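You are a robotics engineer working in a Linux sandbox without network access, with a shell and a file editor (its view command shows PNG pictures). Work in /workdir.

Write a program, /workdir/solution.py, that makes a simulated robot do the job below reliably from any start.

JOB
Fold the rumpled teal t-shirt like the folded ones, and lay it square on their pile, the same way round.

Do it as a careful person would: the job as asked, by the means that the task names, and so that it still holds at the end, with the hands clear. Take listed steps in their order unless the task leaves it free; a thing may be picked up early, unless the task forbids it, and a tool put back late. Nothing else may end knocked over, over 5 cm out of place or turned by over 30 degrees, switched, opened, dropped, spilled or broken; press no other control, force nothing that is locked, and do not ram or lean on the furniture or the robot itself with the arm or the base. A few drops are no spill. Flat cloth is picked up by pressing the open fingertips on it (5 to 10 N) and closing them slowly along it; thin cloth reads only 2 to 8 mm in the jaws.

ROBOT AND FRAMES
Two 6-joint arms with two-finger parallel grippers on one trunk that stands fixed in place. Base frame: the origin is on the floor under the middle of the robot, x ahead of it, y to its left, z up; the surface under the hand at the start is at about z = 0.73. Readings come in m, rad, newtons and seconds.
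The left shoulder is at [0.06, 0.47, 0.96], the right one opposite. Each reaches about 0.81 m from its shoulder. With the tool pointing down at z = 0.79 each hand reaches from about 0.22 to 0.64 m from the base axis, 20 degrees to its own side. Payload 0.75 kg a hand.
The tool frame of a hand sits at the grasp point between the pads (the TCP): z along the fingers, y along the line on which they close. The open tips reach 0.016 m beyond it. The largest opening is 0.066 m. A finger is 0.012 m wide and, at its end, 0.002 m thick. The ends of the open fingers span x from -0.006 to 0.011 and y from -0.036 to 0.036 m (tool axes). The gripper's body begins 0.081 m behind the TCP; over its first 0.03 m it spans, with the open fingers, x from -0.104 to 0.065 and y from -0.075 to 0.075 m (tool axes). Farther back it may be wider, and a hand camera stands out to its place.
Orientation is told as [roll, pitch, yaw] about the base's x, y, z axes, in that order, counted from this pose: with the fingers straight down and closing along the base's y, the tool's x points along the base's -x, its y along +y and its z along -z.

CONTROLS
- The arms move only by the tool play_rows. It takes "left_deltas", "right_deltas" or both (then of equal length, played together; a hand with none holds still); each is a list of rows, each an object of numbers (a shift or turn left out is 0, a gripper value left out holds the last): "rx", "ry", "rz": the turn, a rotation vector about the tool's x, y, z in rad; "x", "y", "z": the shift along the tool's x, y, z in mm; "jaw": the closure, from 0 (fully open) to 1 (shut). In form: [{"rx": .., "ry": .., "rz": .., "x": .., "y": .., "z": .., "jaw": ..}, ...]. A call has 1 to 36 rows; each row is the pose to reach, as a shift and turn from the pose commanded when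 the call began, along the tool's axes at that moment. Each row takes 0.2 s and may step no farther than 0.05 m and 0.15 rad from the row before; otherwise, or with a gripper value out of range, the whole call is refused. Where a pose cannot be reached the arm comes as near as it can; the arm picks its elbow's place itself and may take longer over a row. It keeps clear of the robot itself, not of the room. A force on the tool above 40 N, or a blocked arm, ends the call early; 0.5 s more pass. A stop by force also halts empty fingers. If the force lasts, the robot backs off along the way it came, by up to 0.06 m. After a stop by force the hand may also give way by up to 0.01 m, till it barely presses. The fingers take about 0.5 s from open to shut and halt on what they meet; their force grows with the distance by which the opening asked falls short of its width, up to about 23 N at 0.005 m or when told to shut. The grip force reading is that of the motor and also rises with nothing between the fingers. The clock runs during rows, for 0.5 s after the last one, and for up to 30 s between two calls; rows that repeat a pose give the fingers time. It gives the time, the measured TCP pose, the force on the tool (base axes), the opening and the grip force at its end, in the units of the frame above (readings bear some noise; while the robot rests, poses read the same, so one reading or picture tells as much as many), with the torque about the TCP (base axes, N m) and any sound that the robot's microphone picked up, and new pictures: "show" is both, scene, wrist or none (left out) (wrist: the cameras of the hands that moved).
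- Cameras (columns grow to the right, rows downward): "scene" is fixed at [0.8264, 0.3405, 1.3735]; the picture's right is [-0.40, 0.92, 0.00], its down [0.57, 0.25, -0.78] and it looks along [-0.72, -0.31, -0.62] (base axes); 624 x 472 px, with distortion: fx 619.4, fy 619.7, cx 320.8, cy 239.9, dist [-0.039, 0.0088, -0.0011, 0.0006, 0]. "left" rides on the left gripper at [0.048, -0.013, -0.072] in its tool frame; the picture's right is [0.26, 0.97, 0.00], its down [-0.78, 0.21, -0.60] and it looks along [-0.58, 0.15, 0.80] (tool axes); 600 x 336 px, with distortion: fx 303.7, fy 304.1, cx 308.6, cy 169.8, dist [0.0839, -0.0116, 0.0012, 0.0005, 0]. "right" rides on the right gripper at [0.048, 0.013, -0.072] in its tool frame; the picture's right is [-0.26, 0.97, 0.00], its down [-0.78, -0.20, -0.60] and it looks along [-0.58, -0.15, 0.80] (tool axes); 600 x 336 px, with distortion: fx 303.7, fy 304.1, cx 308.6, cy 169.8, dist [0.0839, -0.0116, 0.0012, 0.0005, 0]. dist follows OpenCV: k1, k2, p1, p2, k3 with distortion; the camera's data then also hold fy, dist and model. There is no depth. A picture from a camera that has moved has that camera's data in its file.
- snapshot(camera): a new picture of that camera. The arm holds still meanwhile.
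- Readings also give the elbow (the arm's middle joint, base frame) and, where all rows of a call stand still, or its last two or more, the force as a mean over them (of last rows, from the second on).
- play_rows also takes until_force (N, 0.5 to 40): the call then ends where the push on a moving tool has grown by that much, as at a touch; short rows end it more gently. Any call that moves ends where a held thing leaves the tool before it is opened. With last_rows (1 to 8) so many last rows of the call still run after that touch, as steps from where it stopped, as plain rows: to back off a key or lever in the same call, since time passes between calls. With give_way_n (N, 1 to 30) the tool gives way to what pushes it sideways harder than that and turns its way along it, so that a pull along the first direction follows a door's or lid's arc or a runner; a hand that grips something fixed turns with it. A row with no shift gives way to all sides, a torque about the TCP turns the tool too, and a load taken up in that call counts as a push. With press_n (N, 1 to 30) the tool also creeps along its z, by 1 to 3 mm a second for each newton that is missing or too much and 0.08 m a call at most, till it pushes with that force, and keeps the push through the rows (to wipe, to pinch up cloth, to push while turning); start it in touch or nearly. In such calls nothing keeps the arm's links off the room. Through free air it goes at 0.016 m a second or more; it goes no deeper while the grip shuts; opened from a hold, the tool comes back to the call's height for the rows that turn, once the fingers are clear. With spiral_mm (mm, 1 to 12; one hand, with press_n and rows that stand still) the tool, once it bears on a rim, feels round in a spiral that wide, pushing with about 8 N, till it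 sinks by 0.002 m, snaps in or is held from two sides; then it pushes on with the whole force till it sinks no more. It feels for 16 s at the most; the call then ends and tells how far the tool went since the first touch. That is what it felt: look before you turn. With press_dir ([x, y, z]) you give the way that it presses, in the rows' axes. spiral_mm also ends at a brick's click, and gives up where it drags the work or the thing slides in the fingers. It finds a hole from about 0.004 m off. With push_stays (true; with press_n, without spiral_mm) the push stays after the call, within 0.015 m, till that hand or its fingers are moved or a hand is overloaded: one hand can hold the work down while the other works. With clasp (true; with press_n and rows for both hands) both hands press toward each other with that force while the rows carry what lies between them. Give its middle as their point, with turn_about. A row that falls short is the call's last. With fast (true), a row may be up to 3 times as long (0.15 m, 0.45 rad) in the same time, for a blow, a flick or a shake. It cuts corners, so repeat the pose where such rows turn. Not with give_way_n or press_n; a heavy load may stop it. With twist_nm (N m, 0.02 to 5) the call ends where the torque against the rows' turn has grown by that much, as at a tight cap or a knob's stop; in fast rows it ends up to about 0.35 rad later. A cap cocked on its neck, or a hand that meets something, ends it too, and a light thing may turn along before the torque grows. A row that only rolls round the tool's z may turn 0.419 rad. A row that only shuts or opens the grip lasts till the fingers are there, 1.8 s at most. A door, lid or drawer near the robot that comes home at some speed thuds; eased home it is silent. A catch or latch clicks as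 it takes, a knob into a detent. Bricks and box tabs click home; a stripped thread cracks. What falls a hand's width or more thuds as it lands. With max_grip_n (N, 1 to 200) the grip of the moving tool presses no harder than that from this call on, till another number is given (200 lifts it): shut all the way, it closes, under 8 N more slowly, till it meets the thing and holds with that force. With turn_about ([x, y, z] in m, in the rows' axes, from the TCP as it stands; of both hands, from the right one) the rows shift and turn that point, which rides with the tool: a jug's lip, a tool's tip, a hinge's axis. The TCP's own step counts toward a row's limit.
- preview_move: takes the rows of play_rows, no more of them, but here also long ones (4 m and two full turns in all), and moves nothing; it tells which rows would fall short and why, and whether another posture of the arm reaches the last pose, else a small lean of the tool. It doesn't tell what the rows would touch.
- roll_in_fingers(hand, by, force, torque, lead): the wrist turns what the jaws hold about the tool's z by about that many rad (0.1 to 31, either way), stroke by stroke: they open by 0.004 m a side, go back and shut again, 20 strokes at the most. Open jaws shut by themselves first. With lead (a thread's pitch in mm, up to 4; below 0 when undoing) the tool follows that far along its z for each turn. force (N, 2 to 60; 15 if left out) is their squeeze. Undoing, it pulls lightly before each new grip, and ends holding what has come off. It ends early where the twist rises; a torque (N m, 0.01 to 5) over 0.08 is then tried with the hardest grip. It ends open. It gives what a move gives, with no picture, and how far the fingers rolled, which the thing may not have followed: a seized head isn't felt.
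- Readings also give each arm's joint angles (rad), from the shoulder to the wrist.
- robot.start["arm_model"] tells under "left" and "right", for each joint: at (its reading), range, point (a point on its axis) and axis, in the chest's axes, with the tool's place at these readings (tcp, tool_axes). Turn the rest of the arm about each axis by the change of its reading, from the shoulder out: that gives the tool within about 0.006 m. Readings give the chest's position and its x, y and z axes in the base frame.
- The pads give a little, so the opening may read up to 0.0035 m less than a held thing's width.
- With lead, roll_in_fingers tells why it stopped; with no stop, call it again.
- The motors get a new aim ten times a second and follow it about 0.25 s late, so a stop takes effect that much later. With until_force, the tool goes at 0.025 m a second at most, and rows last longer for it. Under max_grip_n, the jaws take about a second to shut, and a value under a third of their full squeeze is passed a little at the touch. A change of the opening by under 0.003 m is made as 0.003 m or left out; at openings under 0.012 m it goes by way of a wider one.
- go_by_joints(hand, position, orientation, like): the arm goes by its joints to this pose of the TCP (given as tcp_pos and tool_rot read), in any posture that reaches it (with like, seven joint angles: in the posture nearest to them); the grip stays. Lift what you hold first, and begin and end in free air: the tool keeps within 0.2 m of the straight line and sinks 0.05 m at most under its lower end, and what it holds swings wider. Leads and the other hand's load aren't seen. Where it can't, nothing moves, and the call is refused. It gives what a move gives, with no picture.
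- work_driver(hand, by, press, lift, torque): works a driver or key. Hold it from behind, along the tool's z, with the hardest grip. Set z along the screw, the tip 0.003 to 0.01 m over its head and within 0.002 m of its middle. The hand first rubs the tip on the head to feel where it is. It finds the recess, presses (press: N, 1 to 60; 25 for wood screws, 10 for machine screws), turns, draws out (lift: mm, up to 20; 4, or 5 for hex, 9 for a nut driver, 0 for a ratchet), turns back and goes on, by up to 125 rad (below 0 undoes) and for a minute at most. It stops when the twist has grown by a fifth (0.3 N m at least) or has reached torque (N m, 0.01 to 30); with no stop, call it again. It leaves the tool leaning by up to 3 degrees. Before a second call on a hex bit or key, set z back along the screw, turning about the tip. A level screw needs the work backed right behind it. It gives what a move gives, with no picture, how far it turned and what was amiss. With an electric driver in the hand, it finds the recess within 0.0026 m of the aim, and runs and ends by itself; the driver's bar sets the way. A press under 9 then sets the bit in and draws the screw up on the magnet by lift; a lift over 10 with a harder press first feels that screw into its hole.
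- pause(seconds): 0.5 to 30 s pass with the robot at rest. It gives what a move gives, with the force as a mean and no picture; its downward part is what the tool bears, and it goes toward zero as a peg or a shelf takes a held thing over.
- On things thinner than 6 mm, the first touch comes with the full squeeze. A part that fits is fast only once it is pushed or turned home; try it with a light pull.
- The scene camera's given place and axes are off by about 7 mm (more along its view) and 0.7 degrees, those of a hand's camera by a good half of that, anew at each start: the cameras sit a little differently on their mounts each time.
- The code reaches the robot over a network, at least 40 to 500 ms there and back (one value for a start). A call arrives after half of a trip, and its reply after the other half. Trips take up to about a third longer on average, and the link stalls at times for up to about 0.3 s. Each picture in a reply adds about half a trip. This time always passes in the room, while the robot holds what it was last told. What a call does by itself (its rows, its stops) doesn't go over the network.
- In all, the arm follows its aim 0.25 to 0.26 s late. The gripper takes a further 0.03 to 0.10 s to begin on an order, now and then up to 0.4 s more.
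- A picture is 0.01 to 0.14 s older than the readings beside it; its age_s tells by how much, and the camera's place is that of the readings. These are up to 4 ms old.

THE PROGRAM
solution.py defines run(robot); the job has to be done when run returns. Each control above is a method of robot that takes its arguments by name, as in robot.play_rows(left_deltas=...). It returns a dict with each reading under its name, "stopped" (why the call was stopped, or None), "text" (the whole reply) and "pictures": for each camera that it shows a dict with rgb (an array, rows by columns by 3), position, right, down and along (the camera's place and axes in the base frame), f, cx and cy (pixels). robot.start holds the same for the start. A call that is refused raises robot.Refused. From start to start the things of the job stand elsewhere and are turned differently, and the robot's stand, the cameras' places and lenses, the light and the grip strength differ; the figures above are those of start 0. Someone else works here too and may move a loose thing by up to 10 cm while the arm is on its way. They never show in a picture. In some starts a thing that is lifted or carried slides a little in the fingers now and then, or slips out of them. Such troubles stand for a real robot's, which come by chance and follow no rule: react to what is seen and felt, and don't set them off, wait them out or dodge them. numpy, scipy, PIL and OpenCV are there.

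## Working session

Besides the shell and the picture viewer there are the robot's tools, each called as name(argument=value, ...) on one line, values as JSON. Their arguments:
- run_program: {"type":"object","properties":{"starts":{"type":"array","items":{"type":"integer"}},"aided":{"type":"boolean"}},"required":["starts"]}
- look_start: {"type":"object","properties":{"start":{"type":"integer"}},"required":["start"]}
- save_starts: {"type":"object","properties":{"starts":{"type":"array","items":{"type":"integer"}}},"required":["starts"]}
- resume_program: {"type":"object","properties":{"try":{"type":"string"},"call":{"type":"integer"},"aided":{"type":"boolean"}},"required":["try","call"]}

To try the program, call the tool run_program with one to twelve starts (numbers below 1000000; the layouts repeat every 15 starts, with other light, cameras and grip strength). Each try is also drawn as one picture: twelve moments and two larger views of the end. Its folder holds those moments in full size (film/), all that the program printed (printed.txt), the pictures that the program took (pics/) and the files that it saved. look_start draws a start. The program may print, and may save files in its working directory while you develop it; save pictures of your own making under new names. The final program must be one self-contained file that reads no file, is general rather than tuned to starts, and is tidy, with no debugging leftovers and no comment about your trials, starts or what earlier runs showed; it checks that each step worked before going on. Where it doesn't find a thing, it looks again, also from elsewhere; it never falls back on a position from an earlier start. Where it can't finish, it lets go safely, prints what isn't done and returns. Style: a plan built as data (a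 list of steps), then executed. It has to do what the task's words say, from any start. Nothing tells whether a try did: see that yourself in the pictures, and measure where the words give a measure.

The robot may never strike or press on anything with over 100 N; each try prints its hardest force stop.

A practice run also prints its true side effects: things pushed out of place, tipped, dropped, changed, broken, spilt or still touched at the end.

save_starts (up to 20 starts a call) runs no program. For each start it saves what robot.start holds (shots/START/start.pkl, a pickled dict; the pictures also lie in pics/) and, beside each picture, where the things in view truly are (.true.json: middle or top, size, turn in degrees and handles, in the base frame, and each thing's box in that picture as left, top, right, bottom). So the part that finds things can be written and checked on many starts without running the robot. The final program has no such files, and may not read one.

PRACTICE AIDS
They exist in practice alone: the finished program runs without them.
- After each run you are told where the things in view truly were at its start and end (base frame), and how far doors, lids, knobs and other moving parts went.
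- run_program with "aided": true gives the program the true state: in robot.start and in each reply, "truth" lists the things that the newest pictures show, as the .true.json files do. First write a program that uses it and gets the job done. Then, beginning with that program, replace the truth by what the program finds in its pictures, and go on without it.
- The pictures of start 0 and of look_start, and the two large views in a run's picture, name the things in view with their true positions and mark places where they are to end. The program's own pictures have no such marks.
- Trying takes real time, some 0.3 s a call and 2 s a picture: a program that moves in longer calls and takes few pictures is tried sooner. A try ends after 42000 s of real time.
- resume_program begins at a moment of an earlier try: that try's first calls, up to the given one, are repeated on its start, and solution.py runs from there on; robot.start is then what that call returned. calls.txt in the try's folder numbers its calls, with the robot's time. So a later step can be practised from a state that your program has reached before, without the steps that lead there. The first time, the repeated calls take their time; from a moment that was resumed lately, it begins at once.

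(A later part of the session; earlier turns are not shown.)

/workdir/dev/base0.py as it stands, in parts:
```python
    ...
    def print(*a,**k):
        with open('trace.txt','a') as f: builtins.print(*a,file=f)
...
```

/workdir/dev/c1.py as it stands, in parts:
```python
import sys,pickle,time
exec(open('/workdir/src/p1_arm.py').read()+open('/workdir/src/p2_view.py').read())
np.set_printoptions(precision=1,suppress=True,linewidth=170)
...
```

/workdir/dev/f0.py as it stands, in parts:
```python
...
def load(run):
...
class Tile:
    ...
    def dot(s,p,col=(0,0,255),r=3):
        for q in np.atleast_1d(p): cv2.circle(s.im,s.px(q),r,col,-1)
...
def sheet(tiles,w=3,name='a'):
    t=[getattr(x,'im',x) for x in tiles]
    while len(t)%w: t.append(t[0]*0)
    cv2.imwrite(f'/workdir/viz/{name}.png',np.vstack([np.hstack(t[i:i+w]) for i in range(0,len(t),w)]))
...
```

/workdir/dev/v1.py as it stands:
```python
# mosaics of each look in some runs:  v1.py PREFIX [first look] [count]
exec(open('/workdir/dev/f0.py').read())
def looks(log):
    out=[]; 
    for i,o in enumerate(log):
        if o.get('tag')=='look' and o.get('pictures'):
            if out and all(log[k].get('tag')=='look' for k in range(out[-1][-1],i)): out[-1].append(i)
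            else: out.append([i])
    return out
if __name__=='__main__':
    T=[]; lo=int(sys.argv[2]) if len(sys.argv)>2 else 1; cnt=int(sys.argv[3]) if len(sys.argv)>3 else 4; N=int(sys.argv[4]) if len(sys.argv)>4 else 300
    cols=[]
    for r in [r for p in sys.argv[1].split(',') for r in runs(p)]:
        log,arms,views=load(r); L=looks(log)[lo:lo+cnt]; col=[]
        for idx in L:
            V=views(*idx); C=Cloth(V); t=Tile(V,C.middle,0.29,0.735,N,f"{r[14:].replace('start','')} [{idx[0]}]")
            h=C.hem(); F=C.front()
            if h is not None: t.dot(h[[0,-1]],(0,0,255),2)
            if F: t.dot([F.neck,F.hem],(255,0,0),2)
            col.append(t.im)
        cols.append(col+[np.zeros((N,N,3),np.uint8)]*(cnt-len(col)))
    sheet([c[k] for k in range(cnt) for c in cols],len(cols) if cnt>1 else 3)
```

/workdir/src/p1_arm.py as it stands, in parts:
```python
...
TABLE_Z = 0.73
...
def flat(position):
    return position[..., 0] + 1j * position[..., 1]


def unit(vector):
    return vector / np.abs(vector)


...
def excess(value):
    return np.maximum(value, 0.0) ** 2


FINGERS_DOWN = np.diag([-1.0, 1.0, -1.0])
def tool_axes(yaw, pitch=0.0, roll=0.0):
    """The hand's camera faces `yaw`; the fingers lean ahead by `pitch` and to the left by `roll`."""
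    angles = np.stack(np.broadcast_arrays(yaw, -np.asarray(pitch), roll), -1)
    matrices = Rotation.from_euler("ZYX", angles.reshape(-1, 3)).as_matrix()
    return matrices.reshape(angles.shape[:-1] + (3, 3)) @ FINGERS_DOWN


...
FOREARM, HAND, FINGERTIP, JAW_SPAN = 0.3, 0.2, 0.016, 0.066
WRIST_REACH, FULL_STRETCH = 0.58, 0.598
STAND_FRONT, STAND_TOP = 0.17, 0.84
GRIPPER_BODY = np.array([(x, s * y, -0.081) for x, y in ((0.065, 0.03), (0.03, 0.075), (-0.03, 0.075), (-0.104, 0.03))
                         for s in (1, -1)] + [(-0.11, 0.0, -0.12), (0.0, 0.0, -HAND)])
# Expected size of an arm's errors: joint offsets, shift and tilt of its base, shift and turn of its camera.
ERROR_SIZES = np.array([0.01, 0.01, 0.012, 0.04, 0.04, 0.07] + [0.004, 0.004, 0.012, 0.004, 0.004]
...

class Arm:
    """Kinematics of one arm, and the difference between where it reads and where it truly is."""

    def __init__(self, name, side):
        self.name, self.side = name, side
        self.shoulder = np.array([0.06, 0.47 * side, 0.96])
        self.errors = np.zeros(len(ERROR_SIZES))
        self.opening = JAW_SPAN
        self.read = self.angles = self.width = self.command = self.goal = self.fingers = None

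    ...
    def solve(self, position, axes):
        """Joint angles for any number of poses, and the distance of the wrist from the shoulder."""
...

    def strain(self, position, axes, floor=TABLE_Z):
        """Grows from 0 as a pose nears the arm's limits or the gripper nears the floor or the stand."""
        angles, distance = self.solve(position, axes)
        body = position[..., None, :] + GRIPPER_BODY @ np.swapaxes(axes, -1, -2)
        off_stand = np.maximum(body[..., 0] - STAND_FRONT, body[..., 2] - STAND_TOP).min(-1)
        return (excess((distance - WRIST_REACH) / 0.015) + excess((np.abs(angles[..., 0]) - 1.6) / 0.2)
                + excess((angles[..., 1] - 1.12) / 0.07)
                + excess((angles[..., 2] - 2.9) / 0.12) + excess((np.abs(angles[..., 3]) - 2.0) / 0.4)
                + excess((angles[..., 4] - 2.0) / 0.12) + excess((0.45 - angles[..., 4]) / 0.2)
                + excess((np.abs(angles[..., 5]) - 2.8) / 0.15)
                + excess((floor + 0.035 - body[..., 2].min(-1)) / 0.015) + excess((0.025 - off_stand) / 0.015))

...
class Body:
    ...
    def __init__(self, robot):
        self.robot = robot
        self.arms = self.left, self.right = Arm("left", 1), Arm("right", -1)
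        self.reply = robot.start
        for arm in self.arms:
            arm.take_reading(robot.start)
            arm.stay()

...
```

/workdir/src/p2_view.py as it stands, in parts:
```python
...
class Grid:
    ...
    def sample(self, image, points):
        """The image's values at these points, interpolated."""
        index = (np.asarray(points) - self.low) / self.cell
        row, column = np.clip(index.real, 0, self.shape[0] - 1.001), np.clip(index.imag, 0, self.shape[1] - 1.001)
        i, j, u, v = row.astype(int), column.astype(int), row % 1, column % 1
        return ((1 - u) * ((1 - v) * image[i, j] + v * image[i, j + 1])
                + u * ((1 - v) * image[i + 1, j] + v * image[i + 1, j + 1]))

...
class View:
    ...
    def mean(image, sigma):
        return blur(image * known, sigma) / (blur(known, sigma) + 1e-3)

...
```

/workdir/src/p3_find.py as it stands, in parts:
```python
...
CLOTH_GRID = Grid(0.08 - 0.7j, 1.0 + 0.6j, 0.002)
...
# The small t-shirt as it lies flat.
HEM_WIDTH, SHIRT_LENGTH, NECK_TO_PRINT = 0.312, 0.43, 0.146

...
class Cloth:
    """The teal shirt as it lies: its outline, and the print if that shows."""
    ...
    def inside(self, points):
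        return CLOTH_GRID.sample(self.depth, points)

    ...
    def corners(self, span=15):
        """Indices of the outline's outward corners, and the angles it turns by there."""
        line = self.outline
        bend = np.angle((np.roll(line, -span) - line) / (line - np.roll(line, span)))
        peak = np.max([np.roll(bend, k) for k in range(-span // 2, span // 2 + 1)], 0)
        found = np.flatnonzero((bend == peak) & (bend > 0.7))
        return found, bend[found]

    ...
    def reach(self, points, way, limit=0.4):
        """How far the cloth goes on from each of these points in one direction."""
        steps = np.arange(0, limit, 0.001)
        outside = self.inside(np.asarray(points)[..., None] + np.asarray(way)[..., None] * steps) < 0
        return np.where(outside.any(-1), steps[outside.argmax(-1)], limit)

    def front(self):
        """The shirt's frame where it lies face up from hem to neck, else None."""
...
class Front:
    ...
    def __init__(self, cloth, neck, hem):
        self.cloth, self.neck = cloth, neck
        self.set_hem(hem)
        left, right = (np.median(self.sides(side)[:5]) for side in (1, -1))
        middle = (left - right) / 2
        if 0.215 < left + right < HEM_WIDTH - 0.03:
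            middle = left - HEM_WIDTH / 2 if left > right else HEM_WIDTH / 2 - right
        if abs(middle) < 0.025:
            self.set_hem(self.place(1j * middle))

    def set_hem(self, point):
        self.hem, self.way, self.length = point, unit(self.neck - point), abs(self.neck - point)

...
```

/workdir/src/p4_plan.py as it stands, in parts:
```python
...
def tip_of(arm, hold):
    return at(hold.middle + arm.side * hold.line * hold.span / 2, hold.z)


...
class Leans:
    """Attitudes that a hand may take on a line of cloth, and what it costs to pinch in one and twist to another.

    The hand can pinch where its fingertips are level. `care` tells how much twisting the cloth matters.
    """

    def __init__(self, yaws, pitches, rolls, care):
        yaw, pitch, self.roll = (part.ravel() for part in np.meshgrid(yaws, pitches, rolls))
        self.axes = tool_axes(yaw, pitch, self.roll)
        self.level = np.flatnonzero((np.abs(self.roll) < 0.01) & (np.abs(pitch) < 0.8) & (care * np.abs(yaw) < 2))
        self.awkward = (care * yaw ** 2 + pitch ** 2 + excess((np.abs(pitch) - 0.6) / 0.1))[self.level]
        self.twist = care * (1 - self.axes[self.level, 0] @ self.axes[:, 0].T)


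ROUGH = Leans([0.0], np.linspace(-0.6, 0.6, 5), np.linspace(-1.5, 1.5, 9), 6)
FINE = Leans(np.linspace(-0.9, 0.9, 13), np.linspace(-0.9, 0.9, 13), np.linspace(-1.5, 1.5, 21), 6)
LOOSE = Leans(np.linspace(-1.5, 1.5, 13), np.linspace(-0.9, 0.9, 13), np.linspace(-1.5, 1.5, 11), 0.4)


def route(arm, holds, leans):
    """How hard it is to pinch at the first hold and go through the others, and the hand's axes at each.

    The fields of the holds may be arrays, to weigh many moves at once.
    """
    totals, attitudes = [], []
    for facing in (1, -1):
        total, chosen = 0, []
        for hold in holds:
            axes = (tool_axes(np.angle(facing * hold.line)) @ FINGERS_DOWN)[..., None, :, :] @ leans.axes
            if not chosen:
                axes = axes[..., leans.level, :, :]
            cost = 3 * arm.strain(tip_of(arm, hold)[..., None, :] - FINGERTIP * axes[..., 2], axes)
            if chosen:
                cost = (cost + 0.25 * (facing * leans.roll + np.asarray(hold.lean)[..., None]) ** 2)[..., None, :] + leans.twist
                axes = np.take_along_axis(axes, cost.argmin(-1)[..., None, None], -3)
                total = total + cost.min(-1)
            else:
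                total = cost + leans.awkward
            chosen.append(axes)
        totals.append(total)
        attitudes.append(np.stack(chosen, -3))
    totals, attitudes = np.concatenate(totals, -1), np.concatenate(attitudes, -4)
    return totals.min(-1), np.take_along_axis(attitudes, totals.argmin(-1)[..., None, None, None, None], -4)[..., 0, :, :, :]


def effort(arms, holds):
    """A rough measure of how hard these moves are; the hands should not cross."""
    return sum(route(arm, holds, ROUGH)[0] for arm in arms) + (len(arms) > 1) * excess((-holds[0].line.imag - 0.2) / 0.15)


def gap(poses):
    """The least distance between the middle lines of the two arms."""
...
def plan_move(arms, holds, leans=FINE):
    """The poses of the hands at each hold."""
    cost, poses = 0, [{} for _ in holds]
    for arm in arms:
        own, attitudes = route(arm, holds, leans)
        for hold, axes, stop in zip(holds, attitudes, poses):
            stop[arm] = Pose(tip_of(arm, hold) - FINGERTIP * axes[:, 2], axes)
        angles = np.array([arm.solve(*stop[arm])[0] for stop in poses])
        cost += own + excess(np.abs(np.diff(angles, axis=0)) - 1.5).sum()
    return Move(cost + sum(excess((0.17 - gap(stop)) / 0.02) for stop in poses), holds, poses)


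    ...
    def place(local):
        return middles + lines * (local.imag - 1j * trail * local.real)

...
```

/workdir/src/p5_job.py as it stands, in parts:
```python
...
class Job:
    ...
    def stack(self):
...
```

View /workdir/runs/012_start113/film.png

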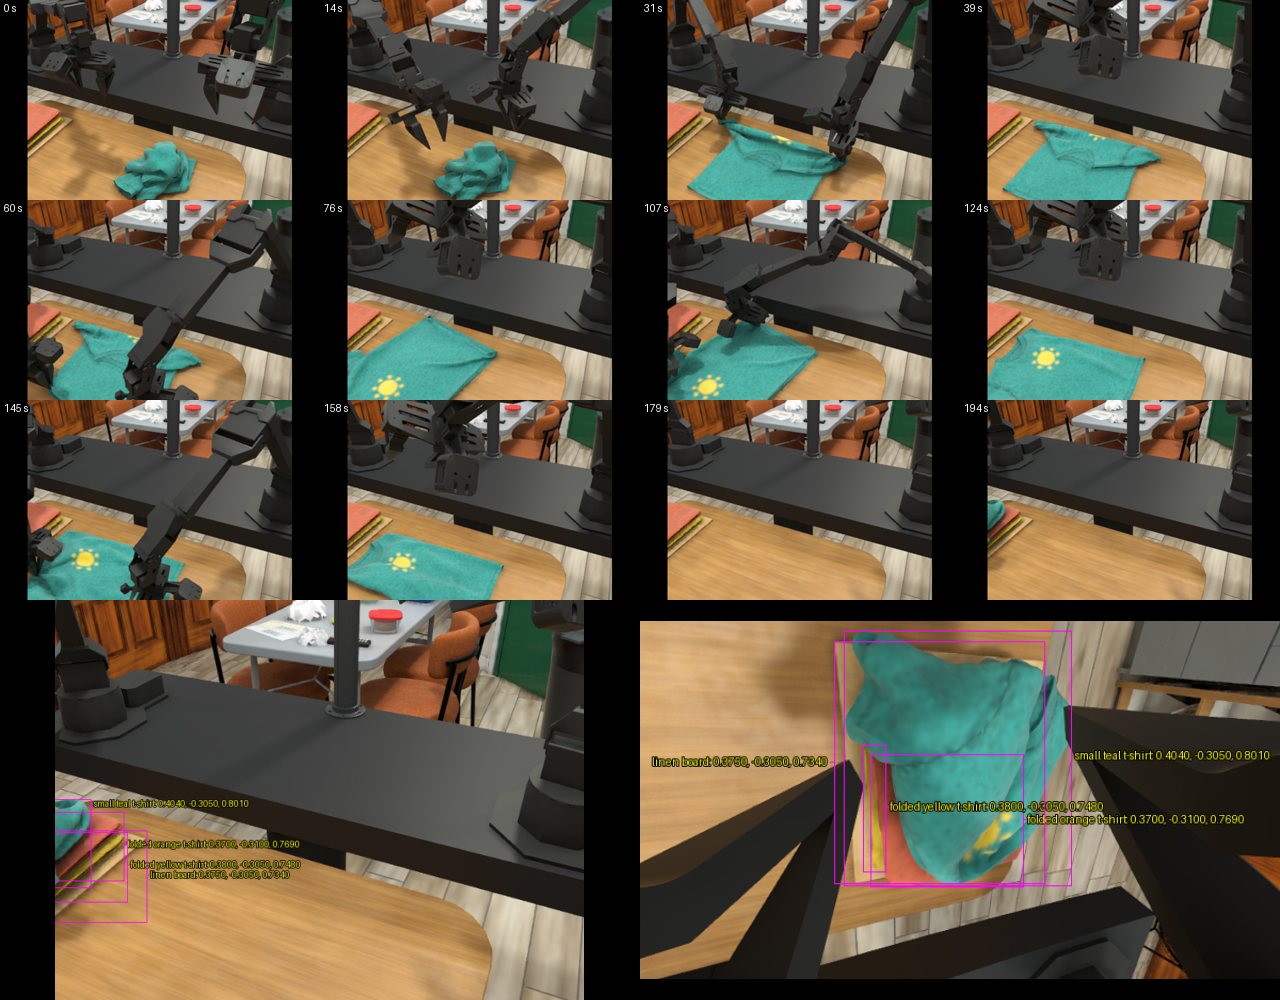

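View /workdir/viz/sheet.png

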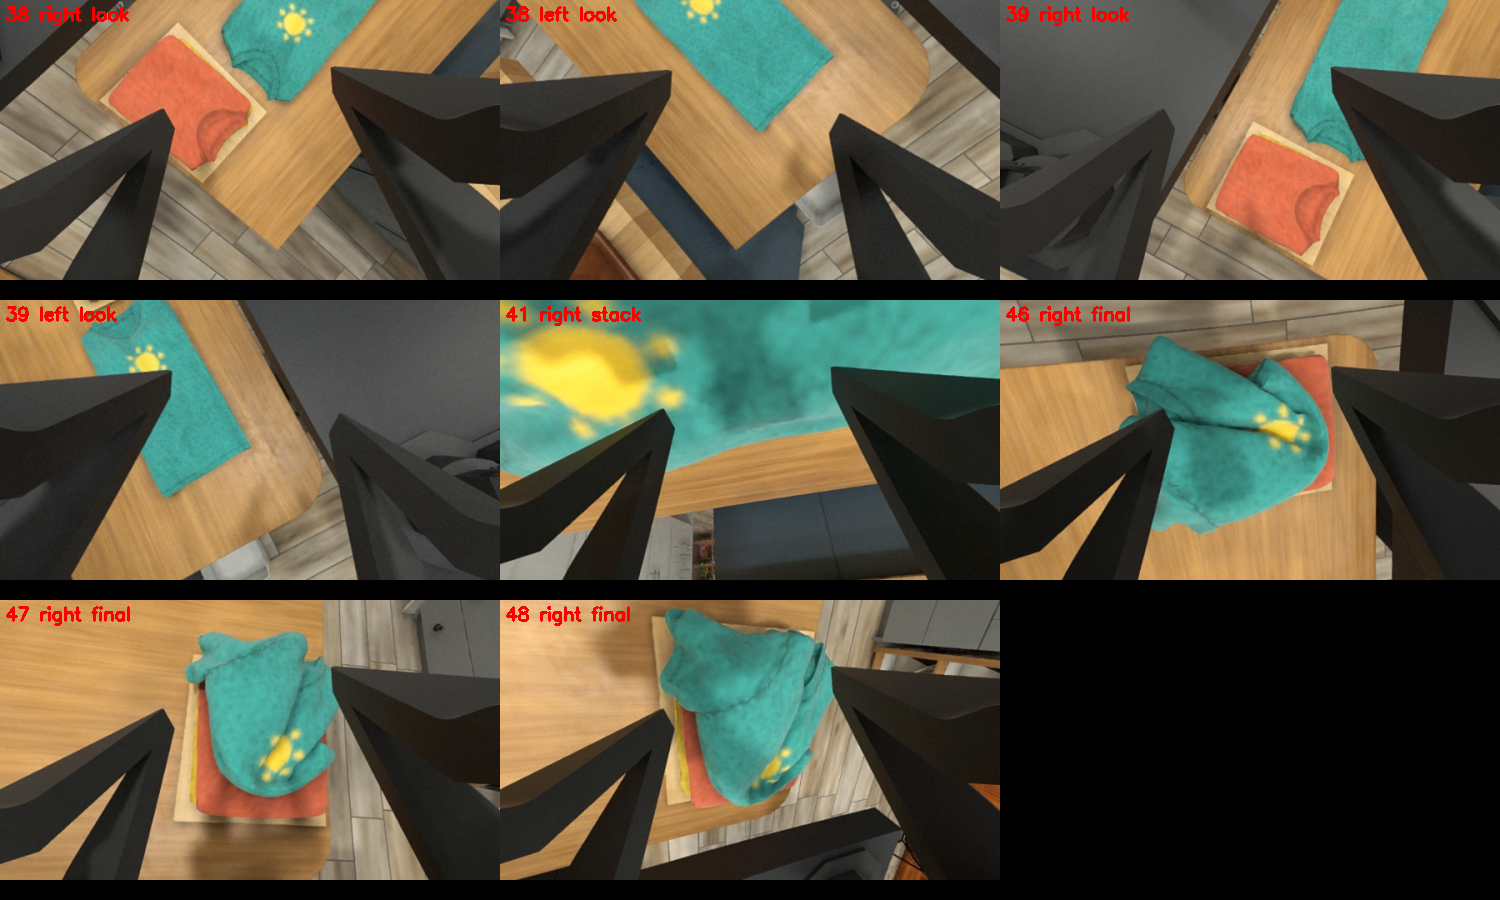

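View /workdir/runs/012_start108/film.png

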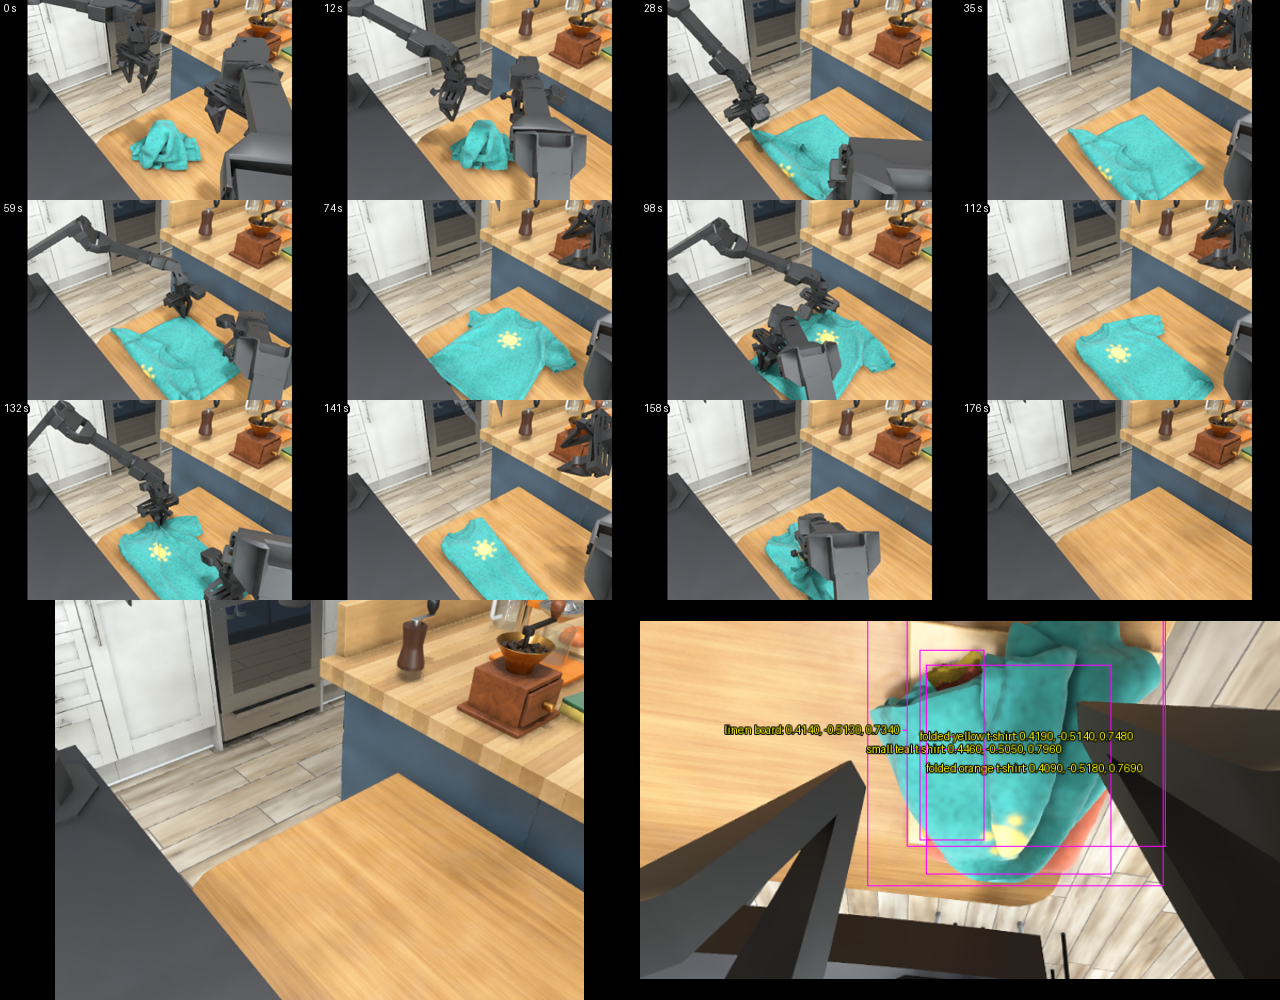

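```bash
cd /workdir; python - <<'E'
s=open('src/p1_arm.py').read()
s=s.replace("STAND_FRONT, STAND_TOP = 0.17, 0.84","STAND_FRONT, STAND_TOP = 0.175, 0.85")
a=s.index("GRIPPER_BODY ="); b=s.index("# Expected size")
s=s[:a]+'''GRIPPER_BODY = np.array([(x, side * y, z) for side in (1, -1) for x, y, z in (
    (0.068, 0.03, -0.081), (0.03, 0.075, -0.081), (-0.03, 0.075, -0.081), (-0.104, 0.03, -0.081),
    (-0.118, 0.02, -0.12), (0.07, 0.02, -0.12), (0.0, 0.055, -0.04), (0.0, 0.04, -HAND))])
'''+s[b:]
s=s.replace('''    def strain(self, position, axes, floor=TABLE_Z):
        """Grows from 0 as a pose nears the arm's limits or the gripper nears the floor or the stand."""
        angles, distance = self.solve(position, axes)
        body = position[..., None, :] + GRIPPER_BODY @ np.swapaxes(axes, -1, -2)
''','''    def strain(self, position, axes, floor=TABLE_Z):
        """Grows from 0 as a pose nears the arm's limits or the gripper nears the floor or the stand."""
        angles, distance = self.solve(position, axes)
        body = gripper_body(position, axes)
''').replace("excess((floor + 0.035 - body[..., 2].min(-1)) / 0.015) + excess((0.025 - off_stand) / 0.015))","excess((floor + 0.03 - body[..., 2].min(-1)) / 0.012) + excess((0.025 - off_stand) / 0.01))")
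s=s.replace('''class Arm:
''','''def gripper_body(position, axes):
    return position[..., None, :] + GRIPPER_BODY @ np.swapaxes(axes, -1, -2)


class Arm:
''')
open('src/p1_arm.py','w').write(s)

s=open('src/p4_plan.py').read()
a=s.index("    totals, attitudes = [], []"); b=s.index("def effort")
s=s[:a]+'''    totals, attitudes = [], []
    for facing in (1, -1):
        total, chosen, angles = 0, [], []
        for hold in holds:
            axes = (tool_axes(np.angle(facing * hold.line)) @ FINGERS_DOWN)[..., None, :, :] @ leans.axes
            if not chosen:
                axes = axes[..., leans.level, :, :]
            tip = tip_of(arm, hold)[..., None, :]
            cost = 3 * arm.strain(tip - FINGERTIP * axes[..., 2], axes) + 3 * crowding(arm, hold, axes)
            if chosen:
                cost = (cost + 0.25 * (facing * leans.roll + np.asarray(hold.lean)[..., None]) ** 2)[..., None, :] + leans.twist
                axes = np.take_along_axis(axes, cost.argmin(-1)[..., None, None], -3)
                total = total + cost.min(-1)
            else:
                total = cost + leans.awkward
            chosen.append(axes)
            angles.append(arm.solve(tip - FINGERTIP * axes[..., 2], axes)[0])
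        totals.append(total + 10 * excess(np.abs(np.diff(angles, axis=0)) - leans.stride).sum((0, -1)))
        attitudes.append(np.stack(chosen, -3))
    totals, attitudes = np.concatenate(totals, -1), np.concatenate(attitudes, -4)
    return totals.min(-1), np.take_along_axis(attitudes, totals.argmin(-1)[..., None, None, None, None], -4)[..., 0, :, :, :]


'''+s[b:]
s=s.replace('''def route(arm''','''def crowding(arm, hold, axes):
    """Grows from 0 as the gripper's body nears the plane halfway to the other hand."""
    span = np.asarray(hold.span)[..., None]
    inward = -arm.side * flat(gripper_body(-FINGERTIP * axes[..., 2], axes)) / np.asarray(hold.line)[..., None, None]
    return (span > 0) * excess((inward.real.max(-1) + 0.014 - span / 2) / 0.005)


def route(arm''')
s=s.replace("def __init__(self, yaws, pitches, rolls, care):\n","def __init__(self, yaws, pitches, rolls, care, stride):\n        self.stride = stride\n")
s=s.replace("`care` tells how much twisting the cloth matters.","`care` tells how much twisting the cloth matters,\n    `stride` how far a joint may turn from one hold to the next.")
s=s.replace("ROUGH = Leans([0.0], np.linspace(-0.6, 0.6, 5), np.linspace(-1.5, 1.5, 9), 6)","ROUGH = Leans([0.0], np.linspace(-0.6, 0.6, 7), np.linspace(-1.4, 1.4, 9), 6, 3.0)")
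s=s.replace("21), 6)","21), 6, 1.2)").replace("11), 0.4)","11), 0.4, 1.5)")
s=s.replace('''        angles = np.array([arm.solve(*stop[arm])[0] for stop in poses])
        cost += own + excess(np.abs(np.diff(angles, axis=0)) - 1.5).sum()
''','''        cost += own
''').replace("excess((0.17 - gap(stop)) / 0.02)","excess((0.135 - gap(stop)) / 0.01)")
open('src/p4_plan.py','w').write(s)

s=open('src/p3_find.py').read()
s=s.replace("= 0.312, 0.43, 0.146","= 0.318, 0.43, 0.146")
a=s.index("        left, right = (np.median(self.sides(side)[:5])"); b=s.index("    def set_hem")
s=s[:a]+'''        rows = np.linspace(0.04, 0.2, 17)
        edges = {side: cloth.reach(self.place(rows), side * 1j * self.way) for side in (1, -1)}
        spread = [side for side in edges if np.median(edges[side]) > 0.135]
        if len(spread) == 1:
            offsets = spread[0] * (edges[spread[0]] - HEM_WIDTH / 2)
        else:
            offsets = (edges[1] - edges[-1]) / 2
        offset = np.median(offsets * self.length / (self.length - rows))
        self.set_hem(self.place(1j * np.clip(offset, -0.03, 0.03)))

'''+s[b:]
open('src/p3_find.py','w').write(s)
E
cat > dev/f7.py <<'E'
exec(open('/workdir/dev/v1.py').read().split("if __name__")[0])
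log,arms,views=load('/workdir/runs/012_start110'); V=views(*looks(log)[1]); self=C=Cloth(V)
line=C.outline; corners,b=C.corners(); print(line[corners],b)
for first in corners:
  for last in corners:
    edge = np.roll(line, -first)[:(last - first) % len(line) + 1]; chord = edge[-1] - edge[0]
    if not 0.24<abs(chord)<0.35: continue
    way = unit(chord); bow = np.abs(((edge - edge[0]) / way).imag).max()
    if bow>0.06: continue
    behind = edge[0] + chord * np.linspace(0.1, 0.9, 17)[:, None] + 1j * way * np.linspace(0.025, 0.12, 8)
    sides = [np.roll(line, -index)[step * 25] - line[index] for index, step in ((first, -1), (last, 1))]
    skew = [abs(np.angle(side / (1j * way))) for side in sides]
    stitches = CLOTH_GRID.sample(self.creases, edge[10:-10, None] + 1j * way * np.arange(0.012, 0.03, 0.001))
    print(edge[0],edge[-1],abs(chord),bow,skew,(self.inside(behind) < 0).mean(),stitches.mean(0).max())
T=[Tile(V,C.middle,0.27,0.735,700)]
for r,k in (('108',2),('111',2),('113',2),('113',3),('108',3)):
    log,arms,views=load('/workdir/runs/012_start'+r); V=views(*looks(log)[k]); C=Cloth(V); t=Tile(V,C.middle,0.27,0.735,700); F=C.front(); t.dot([F.neck,F.hem,C.emblem]); t.line([F.neck,F.hem]); T.append(t)
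    print(r,k,[(F.sides(s)[::4]*1000).astype(int) for s in (1,-1)])
sheet(T,3)
E
python dev/f7.py
```

```text
[0.276-0.258j 0.324-0.303j 0.565-0.202j 0.54 +0.083j 0.288+0.13j ] [0.973 1.467 1.392 0.838 1.669]
(0.2761243803557018-0.25762685893289455j) (0.5653196888560056-0.20201364447732761j) 0.294494067988927 0.05401350472580712 [np.float64(0.43307968847333617), np.float64(0.24472739298608273)] 0.014705882352941176 0.012261004780616126
(0.32353207369045445-0.3034893087698484j) (0.5653196888560056-0.20201364447732761j) 0.26221853727578653 0.05859532768720613 [np.float64(0.4594178621311642), np.float64(0.4521071469882464)] 0.1323529411764706 0.018656780040756764
(0.5653196888560056-0.20201364447732761j) (0.5403709245108335+0.0834436132337499j) 0.28654543587759246 0.012783672028829275 [np.float64(0.035141531105367725), np.float64(0.5226373571781967)] 0.0 0.011169363243320326
(0.5403709245108335+0.0834436132337499j) (0.28810364075670575+0.12996545308109822j) 0.25652107912502614 0.02832665345056971 [np.float64(0.3700322475199782), np.float64(0.12152787444654573)] 0.014705882352941176 0.004314961542418253
108 2 [array([166, 162, 158, 152, 144, 137, 180, 190, 136]), array([157, 157, 157, 155, 153, 153, 219, 230, 184])]
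111 2 [array([162, 161, 164, 163, 162, 161, 204, 241, 183]), array([161, 162, 162, 162, 160, 161, 202, 222, 182])]
113 2 [array([155, 157, 158, 158, 160, 164, 214, 238, 203]), array([157, 161, 158, 157, 153, 151, 180, 192, 197])]
113 3 [array([156, 161, 158, 159, 159, 159, 214, 226, 182]), array([110, 111, 113, 114, 112, 110, 107, 108, 106])]
108 3 [array([ 96,  73,  77,  82,  86,  89,  94, 100, 102]), array([190, 193, 189, 184, 180, 178, 214, 239, 229])]
```

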